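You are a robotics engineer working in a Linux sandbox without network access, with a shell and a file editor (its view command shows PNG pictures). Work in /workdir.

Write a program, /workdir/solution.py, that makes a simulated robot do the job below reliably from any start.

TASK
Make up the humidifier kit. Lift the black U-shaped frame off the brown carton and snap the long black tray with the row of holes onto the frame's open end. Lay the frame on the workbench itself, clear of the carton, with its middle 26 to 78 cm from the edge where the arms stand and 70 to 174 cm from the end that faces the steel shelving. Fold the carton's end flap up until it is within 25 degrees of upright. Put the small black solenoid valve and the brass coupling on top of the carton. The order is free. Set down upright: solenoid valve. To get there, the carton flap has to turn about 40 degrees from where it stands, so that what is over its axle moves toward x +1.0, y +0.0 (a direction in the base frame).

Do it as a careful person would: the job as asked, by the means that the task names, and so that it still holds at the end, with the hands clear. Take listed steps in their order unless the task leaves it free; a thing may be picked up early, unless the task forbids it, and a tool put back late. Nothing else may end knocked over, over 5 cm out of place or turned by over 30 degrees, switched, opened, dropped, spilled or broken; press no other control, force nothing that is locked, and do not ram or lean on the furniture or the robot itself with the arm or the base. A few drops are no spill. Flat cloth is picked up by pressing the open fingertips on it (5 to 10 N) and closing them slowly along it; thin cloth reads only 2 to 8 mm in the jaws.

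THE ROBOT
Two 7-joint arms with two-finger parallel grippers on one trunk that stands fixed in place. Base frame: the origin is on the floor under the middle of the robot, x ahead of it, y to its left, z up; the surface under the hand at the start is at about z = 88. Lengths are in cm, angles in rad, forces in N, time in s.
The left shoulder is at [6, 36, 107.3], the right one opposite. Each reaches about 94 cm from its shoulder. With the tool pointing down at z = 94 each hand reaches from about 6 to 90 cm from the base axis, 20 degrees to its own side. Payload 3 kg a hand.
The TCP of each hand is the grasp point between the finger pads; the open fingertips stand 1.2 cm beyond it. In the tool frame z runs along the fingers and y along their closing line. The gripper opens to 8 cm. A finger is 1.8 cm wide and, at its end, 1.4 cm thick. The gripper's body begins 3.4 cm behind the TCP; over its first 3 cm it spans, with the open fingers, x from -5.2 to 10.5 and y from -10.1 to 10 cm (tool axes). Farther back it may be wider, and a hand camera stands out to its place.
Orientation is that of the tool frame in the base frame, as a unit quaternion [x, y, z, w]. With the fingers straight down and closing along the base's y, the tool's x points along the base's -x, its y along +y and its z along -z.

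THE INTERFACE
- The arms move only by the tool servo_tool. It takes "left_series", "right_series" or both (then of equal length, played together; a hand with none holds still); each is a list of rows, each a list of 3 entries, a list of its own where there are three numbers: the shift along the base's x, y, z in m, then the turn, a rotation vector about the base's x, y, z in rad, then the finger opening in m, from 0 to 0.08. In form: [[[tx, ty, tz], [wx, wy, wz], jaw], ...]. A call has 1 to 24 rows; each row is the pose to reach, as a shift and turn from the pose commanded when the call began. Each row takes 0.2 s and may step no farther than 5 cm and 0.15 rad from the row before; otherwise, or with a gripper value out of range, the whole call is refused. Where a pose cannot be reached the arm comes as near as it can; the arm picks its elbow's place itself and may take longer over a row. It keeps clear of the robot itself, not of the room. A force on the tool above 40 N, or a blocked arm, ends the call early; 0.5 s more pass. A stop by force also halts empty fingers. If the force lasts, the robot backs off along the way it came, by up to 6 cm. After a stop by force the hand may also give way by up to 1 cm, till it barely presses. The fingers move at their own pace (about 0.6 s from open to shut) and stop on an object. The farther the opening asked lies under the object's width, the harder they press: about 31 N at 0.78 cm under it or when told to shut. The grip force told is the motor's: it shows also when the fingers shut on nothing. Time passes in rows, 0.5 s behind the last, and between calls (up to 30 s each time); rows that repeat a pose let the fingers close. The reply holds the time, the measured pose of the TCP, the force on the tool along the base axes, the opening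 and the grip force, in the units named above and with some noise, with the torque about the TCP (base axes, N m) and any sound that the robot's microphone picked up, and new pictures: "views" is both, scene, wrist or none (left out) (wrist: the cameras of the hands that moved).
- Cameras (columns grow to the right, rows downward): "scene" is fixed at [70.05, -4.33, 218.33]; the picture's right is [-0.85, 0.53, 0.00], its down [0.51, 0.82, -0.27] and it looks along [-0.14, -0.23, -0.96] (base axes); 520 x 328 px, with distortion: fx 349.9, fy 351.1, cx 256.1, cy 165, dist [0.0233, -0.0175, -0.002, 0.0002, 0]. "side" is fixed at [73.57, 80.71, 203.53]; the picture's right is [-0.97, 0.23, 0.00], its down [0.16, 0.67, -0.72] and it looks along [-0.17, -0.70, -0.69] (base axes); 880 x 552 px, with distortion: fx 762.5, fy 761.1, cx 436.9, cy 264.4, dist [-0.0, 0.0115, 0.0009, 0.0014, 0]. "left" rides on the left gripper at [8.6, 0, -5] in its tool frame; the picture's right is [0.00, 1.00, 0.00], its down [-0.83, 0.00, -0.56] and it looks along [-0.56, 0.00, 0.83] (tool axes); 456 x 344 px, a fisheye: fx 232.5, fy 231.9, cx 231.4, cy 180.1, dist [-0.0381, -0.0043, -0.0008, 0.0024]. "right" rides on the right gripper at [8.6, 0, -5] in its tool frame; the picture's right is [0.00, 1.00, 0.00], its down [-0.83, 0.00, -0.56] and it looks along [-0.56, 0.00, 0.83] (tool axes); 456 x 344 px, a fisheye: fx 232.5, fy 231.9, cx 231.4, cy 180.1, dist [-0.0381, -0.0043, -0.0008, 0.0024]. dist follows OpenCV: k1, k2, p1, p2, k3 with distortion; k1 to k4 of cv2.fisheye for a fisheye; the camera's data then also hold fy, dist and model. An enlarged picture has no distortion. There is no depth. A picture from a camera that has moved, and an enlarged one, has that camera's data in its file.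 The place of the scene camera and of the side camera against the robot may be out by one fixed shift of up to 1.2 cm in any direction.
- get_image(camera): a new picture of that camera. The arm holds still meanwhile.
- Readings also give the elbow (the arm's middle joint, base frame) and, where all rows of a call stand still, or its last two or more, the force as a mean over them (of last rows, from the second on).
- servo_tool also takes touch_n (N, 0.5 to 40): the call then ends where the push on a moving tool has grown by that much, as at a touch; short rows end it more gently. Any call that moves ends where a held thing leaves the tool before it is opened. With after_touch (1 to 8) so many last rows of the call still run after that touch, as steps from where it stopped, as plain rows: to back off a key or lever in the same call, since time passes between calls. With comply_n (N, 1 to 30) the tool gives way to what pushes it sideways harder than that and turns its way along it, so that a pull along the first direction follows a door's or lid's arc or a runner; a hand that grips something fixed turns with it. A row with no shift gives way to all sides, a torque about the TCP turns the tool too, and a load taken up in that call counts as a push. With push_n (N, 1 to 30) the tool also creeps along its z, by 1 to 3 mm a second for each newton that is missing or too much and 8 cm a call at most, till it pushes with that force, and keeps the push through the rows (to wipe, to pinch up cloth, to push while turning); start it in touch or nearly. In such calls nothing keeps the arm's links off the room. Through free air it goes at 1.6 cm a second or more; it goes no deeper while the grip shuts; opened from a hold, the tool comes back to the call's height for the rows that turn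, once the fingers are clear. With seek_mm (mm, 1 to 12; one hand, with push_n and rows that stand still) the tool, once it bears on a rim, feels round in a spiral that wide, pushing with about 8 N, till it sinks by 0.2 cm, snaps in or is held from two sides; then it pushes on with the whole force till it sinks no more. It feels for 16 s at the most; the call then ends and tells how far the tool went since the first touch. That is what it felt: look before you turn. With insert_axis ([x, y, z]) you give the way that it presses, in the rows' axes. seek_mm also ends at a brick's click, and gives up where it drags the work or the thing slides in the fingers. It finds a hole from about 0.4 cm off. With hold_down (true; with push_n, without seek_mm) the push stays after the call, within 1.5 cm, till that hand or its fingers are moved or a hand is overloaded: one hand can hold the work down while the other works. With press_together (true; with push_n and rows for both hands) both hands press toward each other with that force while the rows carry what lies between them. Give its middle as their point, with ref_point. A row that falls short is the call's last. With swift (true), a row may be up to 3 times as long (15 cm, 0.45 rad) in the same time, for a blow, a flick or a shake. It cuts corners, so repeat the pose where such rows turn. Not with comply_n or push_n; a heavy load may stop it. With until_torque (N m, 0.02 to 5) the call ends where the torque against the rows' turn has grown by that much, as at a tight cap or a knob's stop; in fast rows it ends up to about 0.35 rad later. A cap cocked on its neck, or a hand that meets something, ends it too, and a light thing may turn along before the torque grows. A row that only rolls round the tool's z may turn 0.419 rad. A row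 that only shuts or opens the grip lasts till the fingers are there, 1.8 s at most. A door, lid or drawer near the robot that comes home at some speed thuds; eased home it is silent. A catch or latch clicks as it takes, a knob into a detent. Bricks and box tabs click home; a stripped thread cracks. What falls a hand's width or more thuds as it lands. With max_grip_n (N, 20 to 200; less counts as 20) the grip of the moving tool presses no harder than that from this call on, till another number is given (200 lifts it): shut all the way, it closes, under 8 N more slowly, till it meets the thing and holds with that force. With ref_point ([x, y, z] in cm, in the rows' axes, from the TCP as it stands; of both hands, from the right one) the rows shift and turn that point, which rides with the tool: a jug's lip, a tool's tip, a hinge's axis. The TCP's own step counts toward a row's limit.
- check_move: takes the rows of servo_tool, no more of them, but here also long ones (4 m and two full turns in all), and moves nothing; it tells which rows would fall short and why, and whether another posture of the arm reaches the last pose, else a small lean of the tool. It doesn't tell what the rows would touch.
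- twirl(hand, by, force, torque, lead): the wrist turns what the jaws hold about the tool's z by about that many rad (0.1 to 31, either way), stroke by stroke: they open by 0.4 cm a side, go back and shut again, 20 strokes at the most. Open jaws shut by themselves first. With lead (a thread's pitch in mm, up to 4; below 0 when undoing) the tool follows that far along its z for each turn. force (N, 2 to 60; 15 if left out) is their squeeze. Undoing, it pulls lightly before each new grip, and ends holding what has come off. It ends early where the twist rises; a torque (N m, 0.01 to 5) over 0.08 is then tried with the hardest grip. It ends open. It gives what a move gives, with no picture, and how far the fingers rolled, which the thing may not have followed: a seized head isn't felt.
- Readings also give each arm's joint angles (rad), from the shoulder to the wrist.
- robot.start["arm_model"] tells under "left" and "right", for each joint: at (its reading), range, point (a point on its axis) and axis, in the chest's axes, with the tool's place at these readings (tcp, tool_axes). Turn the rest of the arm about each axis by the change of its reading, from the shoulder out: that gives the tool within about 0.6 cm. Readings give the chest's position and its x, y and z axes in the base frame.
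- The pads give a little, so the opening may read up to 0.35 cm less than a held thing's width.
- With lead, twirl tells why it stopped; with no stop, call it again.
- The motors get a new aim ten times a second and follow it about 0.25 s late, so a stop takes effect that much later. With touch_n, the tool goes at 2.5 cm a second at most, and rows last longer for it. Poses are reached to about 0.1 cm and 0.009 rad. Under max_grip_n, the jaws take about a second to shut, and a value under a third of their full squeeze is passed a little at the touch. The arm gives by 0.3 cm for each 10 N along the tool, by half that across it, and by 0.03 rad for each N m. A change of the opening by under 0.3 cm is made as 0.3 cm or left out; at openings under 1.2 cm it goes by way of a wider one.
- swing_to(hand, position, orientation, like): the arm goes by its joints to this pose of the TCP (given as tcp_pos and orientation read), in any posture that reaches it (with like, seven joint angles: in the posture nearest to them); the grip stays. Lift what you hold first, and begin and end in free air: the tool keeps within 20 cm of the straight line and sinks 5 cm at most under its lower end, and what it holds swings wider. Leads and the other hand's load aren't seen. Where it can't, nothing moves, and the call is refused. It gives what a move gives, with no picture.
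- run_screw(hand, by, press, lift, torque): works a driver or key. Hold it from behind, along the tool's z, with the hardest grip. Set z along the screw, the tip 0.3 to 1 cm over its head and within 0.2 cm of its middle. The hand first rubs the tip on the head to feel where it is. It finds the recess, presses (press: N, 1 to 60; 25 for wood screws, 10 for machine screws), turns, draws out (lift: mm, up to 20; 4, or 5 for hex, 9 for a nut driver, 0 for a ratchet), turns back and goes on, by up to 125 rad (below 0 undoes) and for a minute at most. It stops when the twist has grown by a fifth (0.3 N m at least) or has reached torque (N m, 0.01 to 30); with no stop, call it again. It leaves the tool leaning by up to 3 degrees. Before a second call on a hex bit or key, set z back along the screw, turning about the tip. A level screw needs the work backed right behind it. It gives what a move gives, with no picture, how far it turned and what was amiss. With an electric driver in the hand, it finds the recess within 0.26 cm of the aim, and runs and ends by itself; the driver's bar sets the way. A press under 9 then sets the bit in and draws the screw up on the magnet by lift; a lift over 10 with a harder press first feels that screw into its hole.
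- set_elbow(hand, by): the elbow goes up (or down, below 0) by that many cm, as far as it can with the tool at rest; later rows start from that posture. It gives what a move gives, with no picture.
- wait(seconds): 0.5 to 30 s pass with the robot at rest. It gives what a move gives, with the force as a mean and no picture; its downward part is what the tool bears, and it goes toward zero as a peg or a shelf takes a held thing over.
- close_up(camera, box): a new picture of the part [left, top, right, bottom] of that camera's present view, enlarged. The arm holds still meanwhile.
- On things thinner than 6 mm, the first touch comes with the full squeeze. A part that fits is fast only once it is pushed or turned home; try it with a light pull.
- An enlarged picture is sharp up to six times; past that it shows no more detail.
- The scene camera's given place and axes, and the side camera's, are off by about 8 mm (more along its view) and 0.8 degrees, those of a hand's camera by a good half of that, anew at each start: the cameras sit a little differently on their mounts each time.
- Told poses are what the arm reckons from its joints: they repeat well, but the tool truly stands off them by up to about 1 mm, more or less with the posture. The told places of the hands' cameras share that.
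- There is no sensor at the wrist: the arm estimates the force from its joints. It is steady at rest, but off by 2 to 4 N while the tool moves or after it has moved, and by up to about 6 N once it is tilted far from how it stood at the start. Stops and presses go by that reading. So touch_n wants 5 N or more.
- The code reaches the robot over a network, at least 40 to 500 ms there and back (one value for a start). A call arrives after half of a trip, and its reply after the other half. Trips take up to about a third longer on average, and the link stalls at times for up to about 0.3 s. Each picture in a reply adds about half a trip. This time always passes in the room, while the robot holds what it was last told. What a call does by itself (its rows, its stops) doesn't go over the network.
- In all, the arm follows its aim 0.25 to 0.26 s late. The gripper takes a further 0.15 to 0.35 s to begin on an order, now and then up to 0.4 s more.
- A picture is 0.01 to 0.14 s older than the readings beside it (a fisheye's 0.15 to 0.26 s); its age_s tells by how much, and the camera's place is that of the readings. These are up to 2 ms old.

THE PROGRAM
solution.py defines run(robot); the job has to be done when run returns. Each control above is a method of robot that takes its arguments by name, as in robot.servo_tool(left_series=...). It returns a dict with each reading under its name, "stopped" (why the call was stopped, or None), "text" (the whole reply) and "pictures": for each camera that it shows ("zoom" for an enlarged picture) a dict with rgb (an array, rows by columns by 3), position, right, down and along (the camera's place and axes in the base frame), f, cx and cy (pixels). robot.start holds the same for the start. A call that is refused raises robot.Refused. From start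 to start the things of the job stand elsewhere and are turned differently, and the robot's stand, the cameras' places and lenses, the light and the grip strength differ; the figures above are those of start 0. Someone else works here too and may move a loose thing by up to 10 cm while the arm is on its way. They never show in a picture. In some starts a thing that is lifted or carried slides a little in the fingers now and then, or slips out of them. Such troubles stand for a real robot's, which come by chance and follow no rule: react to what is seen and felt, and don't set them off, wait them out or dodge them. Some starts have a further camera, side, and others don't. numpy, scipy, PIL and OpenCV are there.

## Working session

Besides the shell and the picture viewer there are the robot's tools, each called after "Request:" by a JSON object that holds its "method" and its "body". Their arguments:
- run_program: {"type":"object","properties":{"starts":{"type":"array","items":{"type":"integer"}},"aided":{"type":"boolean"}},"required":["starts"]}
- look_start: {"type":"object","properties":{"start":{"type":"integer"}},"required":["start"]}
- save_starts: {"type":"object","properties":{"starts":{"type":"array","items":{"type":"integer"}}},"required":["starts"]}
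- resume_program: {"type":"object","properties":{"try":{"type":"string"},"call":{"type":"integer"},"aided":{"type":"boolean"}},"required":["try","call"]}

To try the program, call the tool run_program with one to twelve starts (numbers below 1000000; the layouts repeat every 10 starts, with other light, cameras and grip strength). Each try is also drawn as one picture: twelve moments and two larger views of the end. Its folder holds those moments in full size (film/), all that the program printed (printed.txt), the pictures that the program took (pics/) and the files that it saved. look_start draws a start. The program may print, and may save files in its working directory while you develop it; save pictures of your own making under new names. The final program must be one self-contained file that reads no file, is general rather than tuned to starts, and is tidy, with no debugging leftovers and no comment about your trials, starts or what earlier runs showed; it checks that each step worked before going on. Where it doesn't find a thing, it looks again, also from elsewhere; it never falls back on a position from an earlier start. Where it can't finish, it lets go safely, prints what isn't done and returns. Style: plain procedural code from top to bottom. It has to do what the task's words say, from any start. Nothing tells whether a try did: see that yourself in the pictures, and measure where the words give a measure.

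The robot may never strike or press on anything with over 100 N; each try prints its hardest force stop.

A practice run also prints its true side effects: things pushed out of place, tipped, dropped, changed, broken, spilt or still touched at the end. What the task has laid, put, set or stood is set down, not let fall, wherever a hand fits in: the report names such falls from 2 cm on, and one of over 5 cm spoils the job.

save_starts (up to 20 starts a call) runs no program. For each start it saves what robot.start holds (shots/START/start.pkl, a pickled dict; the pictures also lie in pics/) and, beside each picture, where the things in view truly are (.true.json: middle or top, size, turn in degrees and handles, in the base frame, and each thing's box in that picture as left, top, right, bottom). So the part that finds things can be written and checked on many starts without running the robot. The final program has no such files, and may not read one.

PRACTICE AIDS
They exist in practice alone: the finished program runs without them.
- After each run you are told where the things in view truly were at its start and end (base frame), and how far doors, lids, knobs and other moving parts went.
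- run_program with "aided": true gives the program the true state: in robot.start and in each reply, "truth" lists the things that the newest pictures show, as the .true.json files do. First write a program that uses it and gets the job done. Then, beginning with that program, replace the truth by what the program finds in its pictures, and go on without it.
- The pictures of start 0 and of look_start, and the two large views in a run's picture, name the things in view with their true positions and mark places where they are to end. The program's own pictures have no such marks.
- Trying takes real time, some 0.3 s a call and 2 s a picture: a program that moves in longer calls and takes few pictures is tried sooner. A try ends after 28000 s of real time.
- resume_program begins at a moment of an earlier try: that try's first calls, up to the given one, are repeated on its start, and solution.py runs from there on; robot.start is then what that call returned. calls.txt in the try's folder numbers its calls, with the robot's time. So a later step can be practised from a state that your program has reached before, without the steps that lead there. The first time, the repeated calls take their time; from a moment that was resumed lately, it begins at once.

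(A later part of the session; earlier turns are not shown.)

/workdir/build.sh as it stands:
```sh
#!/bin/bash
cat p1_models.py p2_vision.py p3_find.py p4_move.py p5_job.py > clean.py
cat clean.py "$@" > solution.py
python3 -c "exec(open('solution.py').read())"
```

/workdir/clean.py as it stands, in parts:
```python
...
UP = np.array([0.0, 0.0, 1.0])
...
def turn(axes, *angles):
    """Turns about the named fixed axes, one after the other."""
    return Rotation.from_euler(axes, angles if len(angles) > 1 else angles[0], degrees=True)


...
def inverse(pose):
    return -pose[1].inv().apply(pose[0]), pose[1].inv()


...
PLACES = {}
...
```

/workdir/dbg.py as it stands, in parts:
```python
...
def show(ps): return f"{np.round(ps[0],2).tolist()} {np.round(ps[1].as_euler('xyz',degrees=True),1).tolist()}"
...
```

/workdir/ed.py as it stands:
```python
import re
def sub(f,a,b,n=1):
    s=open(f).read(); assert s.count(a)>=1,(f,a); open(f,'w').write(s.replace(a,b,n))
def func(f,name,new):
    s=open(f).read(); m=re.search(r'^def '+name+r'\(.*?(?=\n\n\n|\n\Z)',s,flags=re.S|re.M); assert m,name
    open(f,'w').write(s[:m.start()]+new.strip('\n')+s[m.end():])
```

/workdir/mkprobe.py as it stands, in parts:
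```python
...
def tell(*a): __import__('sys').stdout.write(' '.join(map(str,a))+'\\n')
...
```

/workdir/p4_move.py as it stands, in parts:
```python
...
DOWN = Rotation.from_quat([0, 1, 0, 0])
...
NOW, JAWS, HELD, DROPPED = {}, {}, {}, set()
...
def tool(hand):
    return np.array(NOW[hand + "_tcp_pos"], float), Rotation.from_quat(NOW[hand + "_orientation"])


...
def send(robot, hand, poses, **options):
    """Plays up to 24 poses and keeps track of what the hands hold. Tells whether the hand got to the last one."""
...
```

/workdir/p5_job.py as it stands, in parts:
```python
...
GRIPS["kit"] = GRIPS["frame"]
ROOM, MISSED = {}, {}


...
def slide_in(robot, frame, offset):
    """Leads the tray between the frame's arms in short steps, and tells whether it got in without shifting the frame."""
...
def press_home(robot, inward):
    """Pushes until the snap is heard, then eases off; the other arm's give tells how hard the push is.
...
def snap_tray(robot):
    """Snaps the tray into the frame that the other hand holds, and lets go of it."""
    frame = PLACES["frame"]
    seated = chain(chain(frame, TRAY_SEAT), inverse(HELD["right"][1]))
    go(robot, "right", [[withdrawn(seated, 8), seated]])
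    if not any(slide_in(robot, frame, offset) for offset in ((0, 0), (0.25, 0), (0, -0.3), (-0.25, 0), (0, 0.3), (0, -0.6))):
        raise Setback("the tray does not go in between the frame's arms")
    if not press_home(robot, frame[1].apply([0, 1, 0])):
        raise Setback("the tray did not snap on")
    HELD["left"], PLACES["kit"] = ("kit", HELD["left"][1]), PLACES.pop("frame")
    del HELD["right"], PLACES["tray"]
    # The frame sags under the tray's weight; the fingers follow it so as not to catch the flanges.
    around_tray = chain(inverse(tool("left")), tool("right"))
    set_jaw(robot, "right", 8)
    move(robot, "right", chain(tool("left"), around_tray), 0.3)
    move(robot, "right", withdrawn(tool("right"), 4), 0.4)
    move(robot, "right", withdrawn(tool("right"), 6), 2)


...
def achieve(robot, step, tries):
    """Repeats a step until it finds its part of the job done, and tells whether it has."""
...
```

```bash
cd /workdir && cat e20.py && cat mkprobe.py && grep -n "TRAY_SEAT" p*_*.py | grep -v old | grep -v _v
```

```text
def probe(robot):
    JAWS.update(left=0,right=0)
    HELD['right']='tray',inverse((np.array([0,0,.4]),DOWN*turn('z',0)))
    send(robot,'right',[tool('right')]*2)
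    move(robot,'right',withdrawn(tool('right'),6),.5)
    p,r=tool('right');send(robot,'right',[(p+D,r)]*6);free=NOW['left_torque']
    move(robot,'right',withdrawn(tool('right'),-6),.4)
    for axis in (UP,np.array([1.,0,0])): centre_tray(robot,axis,free)
    tell(D,press_home(robot,tool('right')[1].apply(UP)))
"""usage: mkprobe.py RUN PIC probe.py  -> solution.py with the state of that picture and run() = probe(robot)"""
import sys,pickle,base64,zlib,subprocess,numpy as np
subprocess.run(['./build.sh','dbg.py'])
D=pickle.load(open(f'runs/{sys.argv[1]}/data.pkl','rb'));d=D['log'][int(sys.argv[2])]
room=dict(D['room']);room['bare']=np.round(room['bare'],1).astype(np.float32)
pl=lambda p:(p[0].tolist(),p[1].as_quat().tolist())
st=dict(mounts={h:{k:v.tolist() for k,v in m.items()} for h,m in d['mounts'].items()},colour={h:c.tolist() for h,c in d['colour'].items()},
  places={n:pl(p) for n,p in d['places'].items()},held={h:(n,pl(p)) for h,(n,p) in d['held'].items()},room={k:np.asarray(v).tolist() for k,v in room.items()})
blob=base64.b64encode(zlib.compress(pickle.dumps(st)))
s=open('solution.py').read()+f'''
import base64,zlib
def restore(robot):
    st=pickle.loads(zlib.decompress(base64.b64decode({blob!r})))
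    up=lambda p:(np.array(p[0]),Rotation.from_quat(p[1]))
    MOUNTS.update({{h:{{k:np.array(v) for k,v in m.items()}} for h,m in st['mounts'].items()}})
    BENCH_COLOUR.update({{h:np.float32(c) for h,c in st['colour'].items()}})
    PLACES.update({{n:up(p) for n,p in st['places'].items()}});HELD.update({{h:(n,up(p)) for h,(n,p) in st['held'].items()}})
    ROOM.update(st['room']);ROOM['bare']=np.float32(ROOM['bare'])
    NOW.update(robot.start);JAWS.update({{h:0 if h in HELD else round(NOW[h+'_width']) for h in OTHER}})
def _run(robot):
    restore(robot);probe(robot)
def tell(*a): __import__('sys').stdout.write(' '.join(map(str,a))+'\\n')
'''+open(sys.argv[3]).read()
open('solution.py','w').write(s)
p1_models.py:23:TRAY_SEAT = np.array([0.0, -17.5, 0.0]), Rotation.from_euler("x", 90, degrees=True)
p1_models.py:123:    return frame_parts() + [(at(TRAY_SEAT, corners), min(tone, BLACK)) for corners, tone in tray_parts()]
p3_find.py:90:    return any(agreement(picture, SHAPES["tray"], chain(frame, TRAY_SEAT), {"frame": frame})[0] > 0.35 for picture in pictures)
p5_job.py:268:        seat = TRAY_SEAT[0] + (offset[0], -short, offset[1]), TRAY_SEAT[1]
p5_job.py:302:    seated = chain(chain(frame, TRAY_SEAT), inverse(HELD["right"][1]))
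```

```bash
cd /workdir && cat p1_models.py p2_vision.py
```

```text
"""Make up the humidifier kit with two arms and their hand cameras.

Lengths are in cm, angles in degrees, forces in N. A pose is (position, rotation) in the base frame.
"""
import itertools
from operator import itemgetter

import cv2
import numpy as np
from scipy.spatial import ConvexHull
from scipy.spatial.transform import Rotation

BENCH = 88.0
UP = np.array([0.0, 0.0, 1.0])
LENS_PLACE = np.array([8.6, 0.0, -5.0])
LENS_AXIS = np.array([-0.5625, 0.0, 0.8268])
NOTHING, PLAIN, BROWN, GREY, BLACK, HOLE, BRASS = range(7)
MAP_OF_TONE = np.array([0, 0, 2, 0, 0, 0, 1])
CARTON_SIZE = np.array([34.6, 26.4, 5.0])
FLAP_AXLE, FLAP_HEIGHT = np.array([-17.4, 0.0, -4.9]), 4.55
SMALL = "valve", "coupling"
HOLE_PITCH = 3.775
TRAY_SEAT = np.array([0.0, -17.5, 0.0]), Rotation.from_euler("x", 90, degrees=True)


# ---------------------------------------------------------------- geometry

def unit(v):
    return v / (np.linalg.norm(v, axis=-1, keepdims=True) + 1e-12)


def turn(axes, *angles):
    """Turns about the named fixed axes, one after the other."""
    return Rotation.from_euler(axes, angles if len(angles) > 1 else angles[0], degrees=True)


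def at(pose, points):
    return pose[0] + pose[1].apply(points)


def chain(a, b):
    return at(a, b[0]), a[1] * b[1]


def inverse(pose):
    return -pose[1].inv().apply(pose[0]), pose[1].inv()


def heading(pose):
    x = pose[1].apply([1, 0, 0])
    return np.degrees(np.arctan2(x[1], x[0]))


def tilt(pose):
    return np.degrees(np.arccos(np.clip(pose[1].apply(UP)[2], -1, 1)))


# ---------------------------------------------------------------- shapes of the things

def box(xs, ys, zs):
    return np.array(list(itertools.product(xs, ys, zs)), float)


def rod(axis, ends, radius, sides, middle=(0, 0, 0)):
    """Corners of a regular prism along the x or z axis."""
    a = np.arange(sides) * 2 * np.pi / sides
    rings = [np.c_[np.full(sides, end), radius * np.cos(a), radius * np.sin(a)] for end in ends]
    return np.roll(np.vstack(rings), axis, axis=1) + middle


def mirrored(corners, axis):
    return [corners, corners * np.where(np.arange(3) == axis, -1, 1)]


def shape(parts, gap=0.5, rests=((0, 0),), yaws=range(0, 180, 5)):
    """A thing made of convex parts, each given as (corners, tone).

    gap spaces the marks on its edges, rests are its stable turns about z and x, yaws the headings that a search tries.
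    """
    planes, marks = [], []
    for corners, _ in parts:
        hull = ConvexHull(corners)
        faces = hull.equations
        planes.append(np.resize(np.unique(faces.round(5) + 0.0, axis=0), (10, 4)))
        for i, k in itertools.product(range(len(faces)), range(3)):
            j = hull.neighbors[i, k]
            a, b = corners[np.delete(hull.simplices[i], k)]
            length = np.linalg.norm(b - a)
            if j > i and faces[i, :3] @ faces[j, :3] < 0.9999 and length > 0.7 * gap:
                count = int(min(round(length / gap), 24))
                marks += [[a + s * (b - a), (b - a) / length, faces[i, :3], faces[j, :3]]
                          for s in (np.arange(count) + 0.5) / count]
    return dict(corners=np.vstack([corners for corners, _ in parts]), tones=np.array([tone for _, tone in parts]),
                planes=np.array(planes), marks=np.array(marks), rests=[turn("zx", *rest) for rest in rests], yaws=yaws)


def toned(tone, *parts):
    return [(corners, tone) for corners in parts]


def frame_parts():
    """Origin in the middle, the open end toward -y."""
    web = np.vstack([box((13.12, 13.22), (-19.8, 17.9), (-2.72, 2.72)), box((13.56,), (-19.8, 17.9), (0,))])
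    rail = np.vstack([box((12.22,), (-19.4, 17.9), (2.52, 2.66)), box((13.43,), (-19.4, 17.9), (2.6, 2.8))])
    rails = [r for half in mirrored(rail, 2) for r in mirrored(half, 0)]
    end = np.vstack([box((-13.2, 13.2), (15.63, 17.9), (-2.38, 2.38)), box((0,), (18.76,), (-2.38, 2.38))])
    return toned(BLACK, *mirrored(web, 0), *rails, end, box((-0.9, 0.9), (18, 19.8), (-0.8, 0.8)))


def tray_parts():
    """Origin in the middle, long along x, the flanged open side up."""
    sides = mirrored(box((-12.75, 12.75), (2.05, 2.25), (0.1, 2.4)), 1)
    ends = mirrored(box((12.61, 12.75), (-2.05, 2.05), (0.1, 2.4)), 0)
    flanges = mirrored(box((-11.38, 11.38), (2.25, 3.53), (2.2, 2.4)), 1)
    tabs = mirrored(box((12.75, 13.22), (-1.65, 1.65), (2.2, 2.4)), 0)
    skirts = mirrored(box((-12.05, 12.05), (2.2, 2.39), (-2.5, -0.7)), 1)
    floor = box((-12.75, 12.75), (-2.25, 2.25), (-0.7, 0.1))
    holes = [rod(2, (0.1, 0.55), 0.87, 8, (HOLE_PITCH * (i - 2.5), 0, 0)) for i in range(6)]
    return toned(BLACK, *sides, *ends, *flanges, *tabs, *skirts, floor) + toned(HOLE, *holes)


def kit_parts():
    return frame_parts() + [(at(TRAY_SEAT, corners), min(tone, BLACK)) for corners, tone in tray_parts()]


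def valve_parts():
    """Origin under the middle of the foot, the ports along x."""
    nuts = mirrored(rod(0, (2.27, 3.35), 0.72, 6, (0, 0, 1.2)), 0)
    pipe, cap = rod(0, (-2.27, 2.27), 0.45, 6, (0, 0, 1.2)), rod(2, (5.3, 5.9), 0.62, 6)
    body, coil = box((-1.5, 1.5), (-0.95, 0.95), (0, 2.2)), box((-1.53, 1.53), (-1.5, 1.5), (2.3, 5.3))
    return toned(BRASS, *nuts, pipe, cap, body) + toned(BLACK, coil)


def coupling_parts():
    """Origin in the middle, long along x."""
    return toned(BRASS, *mirrored(rod(0, (1.0, 2.55), 1.5, 6), 0), rod(0, (-1, 1), 1.05, 8))


def carton_parts():
    """Origin in the middle of the top, the flap toward -x."""
    printed, body = box((-16.7, 16.7), (-12.53, 12.18), (0, 0.02)), box((-17.3, 17.3), (-13.2, 13.2), (-5, 0))
    return [(printed, BROWN), (body, PLAIN)]


def finger_parts(jaw=8.0):
    """In the tool frame: the pale backs and links of the fingers, and their dark pads."""
    back = box((-0.9, 0.9), (0.93, 1.43), (-0.6, 0.95))
    link = np.vstack([box((-0.9, 0.9), (0.8, 1.57), (-0.6,)), box((-0.9, 0.9), (1.51, 2.53), (-2,))])
    pad = box((-0.9, 0.9), (0.05, 0.93), (-0.6, 0.95))
    return [(corners, tone) for part, tone in ((back, BROWN), (link, BROWN), (pad, PLAIN))
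            for corners in mirrored(part + (0, jaw / 2, 0), 1)]


def knuckles(jaw):
    return mirrored(box((-1.0, 1.0), (jaw / 2 + 0.7, jaw / 2 + 2.6), (-3.4, -2)), 1)


SHAPES = {
    "fingers": shape(finger_parts(), gap=0.2),
    "frame": shape(frame_parts(), yaws=range(0, 360, 4)),
    "tray": shape(tray_parts(), rests=((0, 0), (0, 76), (0, -76), (0, 180))),
    "kit": shape(kit_parts(), rests=((0, -1.1),), yaws=range(0, 360, 4)),
    "valve": shape(valve_parts(), gap=0.3, yaws=range(0, 360, 15),
                   rests=((0, 0), (0, 70), (0, 90), (50, 102), (-50, 102), (90, 117), (0, 138), (0, 180))),
    "coupling": shape(coupling_parts(), gap=0.3, rests=((0, 0), (90, 90)), yaws=range(0, 180, 15)),
    "carton": shape(carton_parts(), yaws=range(-88, 90, 4)),
}


# ---------------------------------------------------------------- pictures

MOUNTS = {}
BENCH_COLOUR = {}


def lens(picture, mount=None):
    """The camera's pose, corrected by what has been learnt about its mount."""
    mount = MOUNTS[picture["hand"]]["error"] if mount is None else mount
    return chain(picture["told"], (mount[:3], Rotation.from_rotvec(mount[3:])))


def pixels(picture, camera, points):
    local = (points - camera[0]) @ camera[1].as_matrix()
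    radius = np.hypot(local[..., 0], local[..., 1]) + 1e-9
    angle = np.minimum(np.arctan2(radius, local[..., 2]), 1.6)
    scale = angle * np.polyval(np.r_[picture["dist"][::-1], 1], angle ** 2) / radius
    return np.stack([picture["cx"] + picture["f"] * scale * local[..., 0],
                     picture["cy"] + picture["fy"] * scale * local[..., 1]], -1).astype(np.float32)


def sample(image, places):
    return cv2.remap(image, places, None, cv2.INTER_LINEAR, borderValue=(np.nan,) * 4)


def ramp(values, zero, one):
    return np.clip((values - zero) / (one - zero), 0, 1)


def plane_grid(xs, ys, z):
    return np.stack(np.meshgrid(xs, ys, [z], indexing="ij"), -1)[:, :, 0]


def develop(raw, hand, tool, jaw):
    """Adds maps of how dark, brass, brown and bench-like each pixel is; NaN where the own hand hides the view."""
    picture = dict(raw, hand=hand, tool=tool)
    axes = np.column_stack([raw["right"], raw["down"], raw["along"]])
    picture["told"] = np.array(raw["position"], float), Rotation.from_matrix(axes)
    MOUNTS.setdefault(hand, dict(error=np.zeros(6), weight=np.diag([0.6 ** -2] * 3 + [0.008 ** -2] * 3)))
    camera = lens(picture)
    rgb = cv2.GaussianBlur(raw["rgb"].astype(np.float32), (0, 0), 0.6)
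    rows, columns = np.indices(rgb.shape[:2])
    hidden = (np.hypot(columns - raw["cx"], rows - raw["cy"]) > 0.98 * raw["f"]).astype(np.uint8)
    body = [box((-3, 3.4), (y, y + 1), (-4.2, -3.4)) for y in range(-10, 10)]
    for corners in [corners for corners, _ in finger_parts(jaw)] + knuckles(jaw) + body:
        outline = cv2.convexHull(pixels(picture, camera, at(tool, corners)).astype(np.int32))
        cv2.fillConvexPoly(hidden, outline, 1)
    rgb[cv2.dilate(hidden, np.ones((9, 9), np.uint8)) > 0] = np.nan
    if hand not in BENCH_COLOUR:
        ground = plane_grid(np.arange(40.0, 95), np.arange(-80.0, 40), BENCH)
        colours = sample(rgb, pixels(picture, camera, ground)).reshape(-1, 3)
        BENCH_COLOUR[hand] = np.nanmedian(colours[np.ptp(colours, axis=1) < 0.3 * colours.max(1)], axis=0)
    relative = (rgb + 6) / (BENCH_COLOUR[hand] + 6)
    light = relative.mean(2)
    red, blue = np.log(relative[..., 0] / relative[..., 1]), np.log(relative[..., 2] / relative[..., 1])
    brown = ramp(red, 0.02, 0.22) * ramp(light, 0.45, 0.9)
    glint = ramp(light, 1.9, 2.6) * ramp(red, 0.17, 0.12)
    brass = np.maximum(ramp(-blue - red, 0.0, 0.14) * ramp(red, 0.03, 0.11) * ramp(light, 0.3, 0.5), glint)
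    dark = np.clip(1.3 - light, 0, 1.3) * 1.4 * (1 - brass)
    bench = ramp(np.hypot(red, blue), 0.13, 0.07) * ramp(light, 0.45, 0.6) * ramp(light, 1.8, 1.5)
    picture["maps"] = np.dstack([dark, brass, brown, bench]).astype(np.float32)
    return picture


def cast(model, pose, eye, points):
    """Along the lines from the eye through the points: where the model is met (1 at the point), and the tone there.

    Black plastic that faces up shines with the room's light and looks grey.
    """
    axes = pose[1].as_matrix()
    normals = model["planes"][..., :3] @ axes.T
    rate = ((points - eye) @ normals.reshape(-1, 3).T).reshape(-1, *normals.shape[:2]) + 1e-12
    reach = -(normals @ (eye - pose[0]) + model["planes"][..., 3]) / rate
    entries = np.where(rate < 0, reach, -np.inf)
    enter, leave = entries.max(2), np.where(rate > 0, reach, np.inf).min(2)
    enter[(enter > leave) | (leave < 0)] = np.inf
    rows, part = np.arange(len(points)), enter.argmin(1)
    tone = model["tones"][part]
    tone[(tone == BLACK) & (normals[part, entries[rows, part].argmax(1), 2] > 0.6)] = GREY
    return enter[rows, part], np.where(np.isfinite(enter[rows, part]), tone, NOTHING)


def outline(picture, camera, model, pose, others):
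    """The model's visible edges between two tones: places, directions to the paler side, maps to read, pixel sizes."""
    eye = camera[0]
    marks = model["marks"] @ pose[1].as_matrix().T
    spots = marks[:, 0] + pose[0]
    facing = np.einsum("nk,nfk->nf", spots - eye, marks[:, 2:]).min(1) < 0
    spots, along = spots[facing], marks[facing, 1]
    unhidden = cast(model, pose, eye, spots + 0.02 * unit(marks[facing, 2] + marks[facing, 3]))[0] > 0.997
    spots, along = spots[unhidden], along[unhidden]
    across = unit(np.cross(spots - eye, along))
    size = np.linalg.norm(spots - eye, axis=1) / picture["f"]
    sides = np.array([cast(model, pose, eye, spots + s * size[:, None] * across)[1] for s in (-1.5, -0.1, 0.1, 1.5)])
    tones = sides.max(0)
    one, other = sides[:2], sides[2:]
    seen = ((one.min(0) > other.max(0)) | (other.min(0) > one.max(0))) & (tones > PLAIN)
    outward = across * np.sign(sides[1] - sides[2])[:, None]
    spots, outward, tones, size = spots[seen], outward[seen], tones[seen], size[seen]
    seen = np.ones(len(spots), bool)
    for (name, other), s in itertools.product(others.items(), (-4, 4)):
        reach, tone = cast(SHAPES[name], other, eye, spots + s * size[:, None] * outward)
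        seen &= (reach > 1) & (tone <= BROWN)
    return spots[seen], outward[seen], MAP_OF_TONE[tones[seen]], size[seen]


def profiles(picture, camera, marks, steps):
    """Each outline point's tone map, read across the outline at these steps (pixels, outward)."""
    spots, outward, tones, size = marks
    if not len(spots):
        return np.zeros((0, len(steps)))
    lines = spots[:, None] + (outward * size[:, None])[:, None] * steps[:, None]
    return sample(picture["maps"], pixels(picture, camera, lines))[np.arange(len(spots)), :, tones]


def edge_offsets(picture, camera, marks, span):
    """How far outside each outline point the picture's edge lies, and how much that can be trusted."""
    steps = np.arange(-span - 1.5, span + 1.6, 0.5)
    values = profiles(picture, camera, marks, steps)
    drop, steps = np.nan_to_num(values[:, :-4] - values[:, 4:]), steps[2:-2]
    peaks = (drop[:, 1:-1] >= drop[:, :-2]) & (drop[:, 1:-1] > drop[:, 2:])
    merit = np.minimum(drop[:, 1:-1], 0.5) * peaks * np.exp(-0.7 * (steps[1:-1] / span) ** 2)
    rows, best = np.arange(len(drop)), merit.argmax(1) + 1
    before, peak, after = drop[rows, best - 1], drop[rows, best], drop[rows, best + 1]
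    shift = np.clip(0.5 * (after - before) / np.maximum(2 * peak - before - after, 1e-6), -0.5, 0.5)
    return (steps[best] + 0.5 * shift) * marks[3], ramp(merit.max(1, initial=0), 0.04, 0.25)


def agreement(picture, model, pose, others):
    """The share of the model's outline that the picture bears out, and the share that is in view."""
    camera = lens(picture)
    marks = outline(picture, camera, model, pose, others)
    values = profiles(picture, camera, marks, np.array([-2.0, -1.2, 1.2, 2.0]))
    drop = values[:, :2].max(1, initial=0) - values[:, 2:].min(1, initial=9)
    known = np.isfinite(drop)
    return ramp(drop[known], 0.1, 0.35).sum() / (known.sum() + 3), known.sum() / (len(drop) + 1e-9)


def fit(pictures, model, pose, others, slack, spans=(9, 6, 4, 3, 2.5, 2.5), learn=False):
    """Moves the model until its outline lies on the edges of one hand's pictures.

    slack is how far the pose may be out along and about the base axes. With learn, the camera's mount is fitted too.
    """
    mount = MOUNTS[pictures[0]["hand"]]
    error, start = mount["error"].copy(), pose
    prior = np.zeros((12, 12))
    prior[:6, :6] = np.diag(np.r_[slack[:3], np.radians(slack[3:])] ** -2.0)
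    prior[6:, 6:] = mount["weight"] if learn else 1e9 * np.eye(6)
    for span in spans:
        rows, offsets, weights, sizes = [], [], [], []
        for picture in pictures:
            camera = lens(picture, error)
            spots, outward, _, size = marks = outline(picture, camera, model, pose, others)
            offset, trust = edge_offsets(picture, camera, marks, span)
            axes = camera[1].as_matrix()
            rows.append(np.hstack([outward, np.cross(spots - pose[0], outward),
                                   -outward @ axes, -np.cross(spots - camera[0], outward) @ axes]))
            offsets.append(offset)
            weights.append(trust / (1.5 * size) ** 2)
            sizes.append(size)
        rows, offsets, weights, sizes = (np.concatenate(v) for v in (rows, offsets, weights, sizes))
        strayed = np.r_[pose[0] - start[0], (pose[1] * start[1].inv()).as_rotvec(), error - mount["error"]]
        step = np.zeros(12)
        for width in (1.0, 0.5, 0.25, 0.25):
            robust = weights / (1 + ((offsets - rows @ step) / (width * span * sizes)) ** 2)
            normal = rows.T @ (rows * robust[:, None]) + prior
            step = np.linalg.solve(normal, rows.T @ (robust * offsets) - prior @ strayed)
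        pose = pose[0] + step[:3], Rotation.from_rotvec(step[3:6]) * pose[1]
        error += step[6:]
    if learn:
        doubt = np.linalg.inv(normal)[6:, 6:] + np.diag([0.03] * 3 + [0.0005] * 3) ** 2
        mount.update(error=error, weight=np.linalg.inv(doubt))
    return pose


def pale(picture):
    light = cv2.GaussianBlur(picture["rgb"].mean(2, dtype=np.float32), (0, 0), 0.6) / 200
    return dict(picture, maps=np.dstack([light] * 3))


def learn_mount(picture):
    """Finds the open fingers in the picture, and from them how the camera sits."""
    picture = pale(picture)
    camera, model = picture["told"], SHAPES["fingers"]
    spots, outward, _, size = outline(picture, camera, model, picture["tool"], {})
    shifts = box(*[np.arange(-1.8, 1.81, 0.15)] * 3)
    moved = spots - camera[1].apply(shifts)[:, None]
    inside, outside = (sample(picture["maps"], pixels(picture, camera, moved + s * size[:, None] * outward))[..., 0]
                       for s in (-3, 3))
    MOUNTS[picture["hand"]]["error"][:3] = shifts[np.nan_to_num(np.minimum(inside - outside, 0.4)).sum(1).argmax()]
    fit([picture], model, picture["tool"], {}, np.full(6, 1e-4), spans=(5, 3, 2, 2), learn=True)
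    return agreement(picture, model, picture["tool"], {})[0]


def resting(model, rotation):
    """The pose of a model that lies turned like this on a surface at height 0."""
    return -UP * rotation.apply(model["corners"])[:, 2].min(), rotation


def stencil(model, rest):
    """How a resting model looks from above: groups of points, each with a map to read, and which must exceed which."""
    pose = resting(model, rest)
    corners = at(pose, model["corners"])
    low, high = corners.min(0), corners.max(0)
    ground = plane_grid(np.arange(low[0] - 5, high[0] + 5, 0.25), np.arange(low[1] - 5, high[1] + 5, 0.25), 0)
    eye, points = 1e4 * UP, ground.reshape(-1, 3)
    reach, tones = cast(model, pose, eye, points)
    apart = 0.25 * cv2.distanceTransform((tones == NOTHING).reshape(ground.shape[:2]).astype(np.uint8), cv2.DIST_L2, 3)
    ring = np.abs(apart.ravel() - 0.9 - 0.25 * high[2]) < 0.5
    points[:, 2] = np.where(tones == NOTHING, high[2] / 2, eye[2] * (1 - np.minimum(reach, 1)))
    chance = np.random.default_rng(0)
    points[tones == GREY, 2] *= chance.uniform(0.3, 1, np.sum(tones == GREY))
    outward = (points - (low + high) / 2)[:, :2] / (high - low + 3)[:2]
    side = np.hstack([outward, -outward]).argmax(1)
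    main = MAP_OF_TONE[tones.max()]
    own = (tones > PLAIN) & (MAP_OF_TONE[tones] == main)
    groups = {"own": (own, main), **{k: (ring & (side == k), main) for k in range(4)}}
    contrasts = [("own", k) for k in range(4)]
    if np.any(tones == HOLE):
        groups.update(holes=(tones == HOLE, main), floor=(tones == GREY, main))
        contrasts += [("holes", "floor")] * 2
    if np.any((tones > PLAIN) & ~own):
        groups["rest"] = (tones > PLAIN) & ~own, main
        contrasts += [("own", "rest")] * 2
    return pose, {key: (chance.permutation(points[chosen])[:60 if key == "own" else 20], index)
                  for key, (chosen, index) in groups.items()}, contrasts


def guesses(picture, name, level, middle, radius):
    """The likeliest poses of a thing that rests at this level within radius of the middle."""
    model, cell = SHAPES[name], 0.6
    margin = int((np.linalg.norm(model["corners"], axis=1).max() + 6) / cell)
    inner = int(radius / cell)
    steps = cell * np.arange(-inner - margin, inner + margin + 1)
    camera, count = lens(picture), 2 * inner + 1
    maps = np.nan_to_num(np.maximum(picture["maps"][..., :3] * (1.7, 1, 1) - (0.6, 0, 0), 0)).astype(np.float32)
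    maps = cv2.GaussianBlur(maps, (0, 0), 0.7)
    layers = [np.nan_to_num(sample(maps, pixels(picture, camera, plane_grid(middle[0] + steps, middle[1] + steps, z))))
              .transpose(2, 0, 1).copy() for z in level + np.arange(9.0)]
    found = []
    for rest in model["rests"]:
        pose, groups, contrasts = stencil(model, rest)
        best, best_yaw = np.full((count, count), -np.inf), np.zeros((count, count))
        for yaw in model["yaws"]:
            means = {}
            for key, (points, index) in groups.items():
                cells = np.rint(turn("z", yaw).apply(points) / (cell, cell, 1) + (margin, margin, 0)).astype(int)
                means[key] = sum(layers[k][index, i:i + count, j:j + count] for i, j, k in cells) / len(cells)
            steps_up = np.tanh([means[high] - means[low] for high, low in contrasts])
            score = (steps_up.mean(0) + steps_up.min(0)) / 2
            best_yaw[score > best] = yaw
            best = np.maximum(best, score)
        for _ in range(3):
            i, j = np.unravel_index(best.argmax(), best.shape)
            place = np.array([middle[0] + steps[margin + i], middle[1] + steps[margin + j], level])
            found.append(chain((place, turn("z", best_yaw[i, j])), pose))
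            best[max(i - 4, 0):i + 5, max(j - 4, 0):j + 5] = -np.inf
    return found
```

```bash
cd /workdir && cat p3_find.py
```

```text
# ---------------------------------------------------------------- recognising the things

PLACES = {}
FLAT = np.array([1.5, 1.5, 0.01, 0.02, 0.02, 6.0])
LOOSE = np.array([1.5, 1.5, 1.0, 6.0, 6.0, 6.0])
SURE = 0.5


def on_carton(points, margin=0.0):
    local = at(inverse(PLACES["carton"]), points)
    return np.all(np.abs(local[..., :2]) < CARTON_SIZE[:2] / 2 - margin, axis=-1)


def level(points):
    """The height of the surface under the points."""
    return BENCH + (CARTON_SIZE[2] * on_carton(points) if "carton" in PLACES else 0)


def body(name, pose):
    return at(pose, SHAPES[name]["corners"])


def upright(name, place, yaw):
    return chain((np.asarray(place, float), turn("z", yaw)), resting(SHAPES[name], SHAPES[name]["rests"][0]))


def settled(name, pose):
    """The thing upright on the surface under this pose."""
    return upright(name, (*pose[0][:2], BENCH if name == "carton" else level(pose[0])), heading(pose))


def besides(*names):
    return {name: pose for name, pose in PLACES.items() if name not in names}


def judged(pictures, name, guess, slack):
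    """The fitted pose, led by how well the two pictures that bear it out best do so."""
    pose = fit(pictures, SHAPES[name], guess, besides(name), slack)
    views = [agreement(picture, SHAPES[name], pose, besides(name)) for picture in pictures]
    return np.mean(sorted(share * min(1, seen / 0.6) for share, seen in views)[-2:]), pose


def polished(pictures, name, guess, slack, pivot=None):
    """The best of the fits that begin at the guess and at poses around it, turned about the pivot."""
    best = judged(pictures, name, guess, slack)
    for step in np.vstack([np.diag(slack), -np.diag(slack)])[np.tile(slack > 0.4, 2)]:
        (place, rotation), twist = best[1], Rotation.from_rotvec(step[3:], degrees=True)
        middle = place if pivot is None else pivot
        moved = middle + twist.apply(place - middle) + step[:3], twist * rotation
        trial = judged(pictures, name, moved, slack)
        if trial[0] > best[0] + 0.01:
            best = trial
    return best


def search(pictures, name, radius):
    """The best fits, unlike each other, of a thing that rests within this radius of the pictures' aims."""
    found, leaders = [], []
    for picture, height in itertools.product(pictures, (BENCH, BENCH + CARTON_SIZE[2])):
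        for guess in guesses(picture, name, height, picture["aim"], radius):
            if name in ("frame", "kit") or height == (BENCH if name == "carton" else level(guess[0])):
                found.append(judged(pictures, name, guess, FLAT))
    for _, pose in sorted(found, key=itemgetter(0), reverse=True):
        if all(np.abs(body(name, pose) - body(name, leader)).max() > 1 for leader in leaders):
            leaders.append(pose)
    flips = (0, 180) if name in ("frame", "kit") else (0,)
    return [polished(pictures, name, (place, turn("z", flip) * rotation), FLAT)
            for place, rotation in leaders[:3] for flip in flips]


def recognise(pictures, name, radius):
    """Notes a thing's place if the pictures show it, where it was or elsewhere, and tells whether they do."""
    if not pictures:
        return False
    share, pose = judged(pictures, name, settled(name, PLACES[name]), FLAT) if name in PLACES else (0, None)
    if share < 0.72 or tilt(pose) > 10:
        share, pose = max([(share, pose)] + search(pictures, name, radius), key=itemgetter(0))
        if share > 0 and name != "carton":
            leaning = polished(pictures, name, pose, LOOSE)
            if leaning[0] > share + 0.1:
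                share, pose = leaning
    if share > SURE:
        PLACES[name] = pose
    return share > SURE


def tray_seated(pictures, frame):
    return any(agreement(picture, SHAPES["tray"], chain(frame, TRAY_SEAT), {"frame": frame})[0] > 0.35 for picture in pictures)


def straight_edge(pictures, xs, ys, axis):
    """Where the clearest straight edge at the bench's height crosses this axis."""
    steps = []
    for picture in pictures:
        colours = np.log(cv2.GaussianBlur(picture["rgb"].astype(np.float32), (0, 0), 0.8) + 10)
        colours[np.isnan(picture["maps"][..., 0])] = np.nan
        strip = np.moveaxis(sample(colours, pixels(picture, lens(picture), plane_grid(xs, ys, BENCH))), axis, 0)
        steps.append(np.nan_to_num(np.abs(strip[4:] - strip[:-4]).max(2)))
    return (xs, ys)[axis][2 + np.percentile(np.max(steps, axis=0), 25, axis=1).argmax()]


def flap_angle(picture):
    """The flap's angle from upright, read off its upper fold: the outermost edge with brown card on its inner side."""
    angles = np.arange(-5, 70, 0.5)
    folds = FLAP_AXLE + turn("y", -angles).apply(FLAP_HEIGHT * UP)
    lines = folds[:, None] + box((0,), range(-9, 10), (0,))
    inner, outer = (at(PLACES["carton"], (lines + (s, 0, 0)).reshape(-1, 3)).reshape(lines.shape) for s in (0.15, -0.15))
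    brown = [sample(picture["maps"], pixels(picture, lens(picture), side))[..., 2] for side in (inner, outer)]
    drop = np.nan_to_num(brown[0] - brown[1]).mean(1)
    peaks = (drop[1:-1] >= drop[:-2]) & (drop[1:-1] > drop[2:]) & (drop[1:-1] > 0.2)
    return angles[1:-1][peaks].max() if peaks.any() else np.inf
```

```bash
cd /workdir && python3 - <<'E'
from ed import *
sub('p5_job.py','''    if not any(slide_in(robot, frame, offset) for offset in ((0, 0), (0.25, 0), (0, -0.3), (-0.25, 0), (0, 0.3), (0, -0.6))):
''','''    if not any(slide_in(robot, frame, offset) for offset in SEAT_AIMS):
''')
sub('p5_job.py','''ROOM, MISSED = {}, {}
''','''SEAT_AIMS = (0.14, 0), (0.4, 0), (0.14, -0.3), (-0.12, 0), (0.14, 0.3), (0.14, -0.6)
ROOM, MISSED = {}, {}
''')
E
cat > e22.py <<'E'
def probe(robot):
    JAWS.update(left=0,right=0)
    HELD['right']='tray',inverse((np.array([0,0,.4]),DOWN*turn('z',0)))
    send(robot,'right',[tool('right')]*2)
    tell(show(PLACES['tray']),show(PLACES['frame']))
    tell('press',press_home(robot,tool('right')[1].apply(UP)))
    tell(achieve(robot,make_kit,12))
E
sed -n '/took tray/,$p' runs/041_start64/log.txt | head -30; python3 mkprobe.py 041_start64 27 e22.py
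```

```text
[247|28|c146] took tray w 4.5 g 42.3 slant 0 lean 0
[262|28|c160] slide (0, 0) True
[290|28|c184] STOP right stopped in row 2 (right hand): the force on the tool passed its limit at 40 [53.22, -16.54, 105.6]
[290|28|c184] press 1/35.48 4/35.37 3/35.37 9/35.34 12/35.33 15/35.35 16/35.33 18/35.30 20/35.31 15/34.45 19/34.44 22/34.44 23/34.42 25/34.41 28/34.38 29/34.29 31/34.26 36/34.29
Setback: the right arm was stopped.
[295|28|c186] STOP right stopped in row 13 (left hand): the force on the tool passed its limit at 45 [52.8, -17.16, 117.89]
Setback: the right arm was stopped.
[299|28|c188] STOP right stopped in row 7 (left hand): the force on the tool passed its limit at 46  [53.81, -17.55, 119.06]
Setback: the right arm was stopped.
[303|28|c190] STOP right stopped in row 6 (left hand): the force on the tool passed its limit at 49  [53.57, -18.39, 119.6]
Setback: the right arm was stopped.
[307|28|c192] STOP right stopped in row 7 (left hand): the force on the tool passed its limit at 43  [53.55, -20.02, 119.0]
Setback: the right arm was stopped.
[311|28|c194] STOP right stopped in row 7 (left hand): the force on the tool passed its limit at 48  [53.3, -21.2, 119.21]
Setback: the right arm was stopped.
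[316|28|c196] STOP right stopped in row 7 (left hand): the force on the tool passed its limit at 45  [53.14, -22.71, 118.03]
Setback: the right arm was stopped.
[321|28|c198] STOP right stopped in row 7 (left hand): the force on the tool passed its limit at 41  [53.19, -24.2, 117.29]
Setback: the right arm was stopped.
[326|28|c200] STOP right stopped in row 6 (left hand): the force on the tool passed its limit at 49  [53.01, -25.71, 116.96]
Setback: the right arm was stopped.
[331|28|c202] STOP right stopped in row 7 (left hand): the force on the tool passed its limit at 42  [52.79, -27.18, 116.73]
Setback: the right arm was stopped.
[336|28|c204] STOP right stopped in row 7 (left hand): the force on the tool passed its limit at 40  [52.82, -28.55, 116.44]
Setback: the right arm was stopped.
[341|28|c206] STOP right stopped in row 7 (left hand): the force on the tool passed its limit at 40  [53.64, -29.66, 116.25]
Setback: the right arm was stopped.
[347|28|c208] STOP right stopped in row 7 (left hand): the force on the tool passed its limit at 46  [53.39, -30.8, 115.62]
Setback: the right arm was stopped.
[352|28|c210] STOP right stopped in row 7 (left hand): the force on the tool passed its limit at 45  [53.35, -31.81, 115.55]
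```

Request:
{"method": "resume_program", "body": {"try": "041_start64", "call": 160}}

```text
start 64: the program ran to its end; ended at 429 s after 121 calls; force stops 0; side effects: none; picture: runs/054_start64/film.png
truly, at the start (base frame, cm): new pad frame middle [53.0, -4.8, 95.8], turned 180.0 degrees; grey workbench top [82.0, -35.0, 88.0], turned -90.0 degrees; carton flap middle [31.1, -2.0, 89.7], turned to 45.0 degrees (shut 0.0, open 170.0); brass coupling middle [32.8, -55.9, 89.4], turned 145.0 degrees; water panel carton middle [50.1, -2.0, 90.5], turned 0.0 degrees; solenoid valve middle [79.4, -55.5, 90.9], turned -49.0 degrees; clean distribution tray middle [55.0, -35.0, 90.5], turned 0.0 degrees; tuck tongue middle [30.1, -2.0, 91.9], turned to -0.0 degrees (shut 0.0, open 95.0)
truly, at the end (base frame, cm): new pad frame middle [87.3, 3.5, 91.2], turned -165.0 degrees; grey workbench top [82.0, -35.0, 88.0], turned -90.0 degrees; carton flap middle [32.2, -2.0, 90.3], turned to 18.5 degrees (shut 0.0, open 170.0); brass coupling middle [32.8, -55.9, 89.4], turned 145.0 degrees; water panel carton middle [50.4, -2.0, 90.5], turned 0.0 degrees; solenoid valve middle [79.4, -55.5, 90.9], turned -49.0 degrees; clean distribution tray middle [91.9, -13.4, 91.6], turned 15.0 degrees
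truly, parts that move: carton flap turns from 0 (shut) to 170 (open) degrees: 45 at the start, 18.5 to 45 on the way, 18.5 at the end; tuck tongue turns from 0 (shut) to 95 (open) degrees: -0 at the start, -0 to 0.3 on the way, 0.3 at the end; ink pad lid turns from 0 (shut) to 180 (open) degrees: 180 at the start, 180 to 180 on the way, 180 at the end; parcel scale tare button slides from 0 (shut) to 2 (open) mm: -0 at the start, -0 to -0 on the way, -0 at the end
[52.93, -20.3, 105.75] [89.3, 0.3, -0.7] [53.15, -1.05, 105.65] [-0.4, 0.2, -0.8]
press False
True
```

```bash
cd /workdir && cat runs/054_start64/log.txt
```

```text
[284|0|c19] press 1/35.47 4/35.37 7/35.36 7/35.35 9/35.35 16/35.33 17/35.33 20/35.33 21/35.27 15/34.47 5/34.45 4/34.48 3/34.48
[301|0|c24] down False 0.02 w 4.5
[305|0|c26] set tray [53.6, -34.0, 90.5] [0.0, 0.0, 0.0]
[321|3|c38] rec tray 13 True 0.73 [53.52, -34.0, 90.5] [-0.0, 0.0, 0.1] 0s
[331|5|c46] air [0.82] delta [0.05, 0.03, -0.09] [0.2, 0.1, 0.1] 
[340|6|c52] hover tray 0.55 [0.08, -0.04, 0.0] 
[348|6|c56] took tray w 4.5 g 41.7 slant 0 lean 0
[363|6|c70] slide (0.14, 0) True
[383|6|c87] press 1/35.44 4/35.36 6/35.35 8/35.38 12/35.34 12/35.35 15/35.33 20/35.31 22/35.24S 5/35.23 3/35.24 4/35.27
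[385|6|c88] sag [0.0, -0.11, -0.26]
[388|6|c90] out [0.0, 0.0, -0.01]
[390|6|c91] snapped
[407|6|c98] down False 0.04 w 3.02
[411|6|c100] set kit [87.1, 3.6, 91.15] [-1.1, 0.0, 15.0]
[429|9|c121] rec kit 13 True 0.81 [87.18, 3.6, 91.13] [-1.1, 0.0, 15.1] 0s
[429|9|c121] real 255
```

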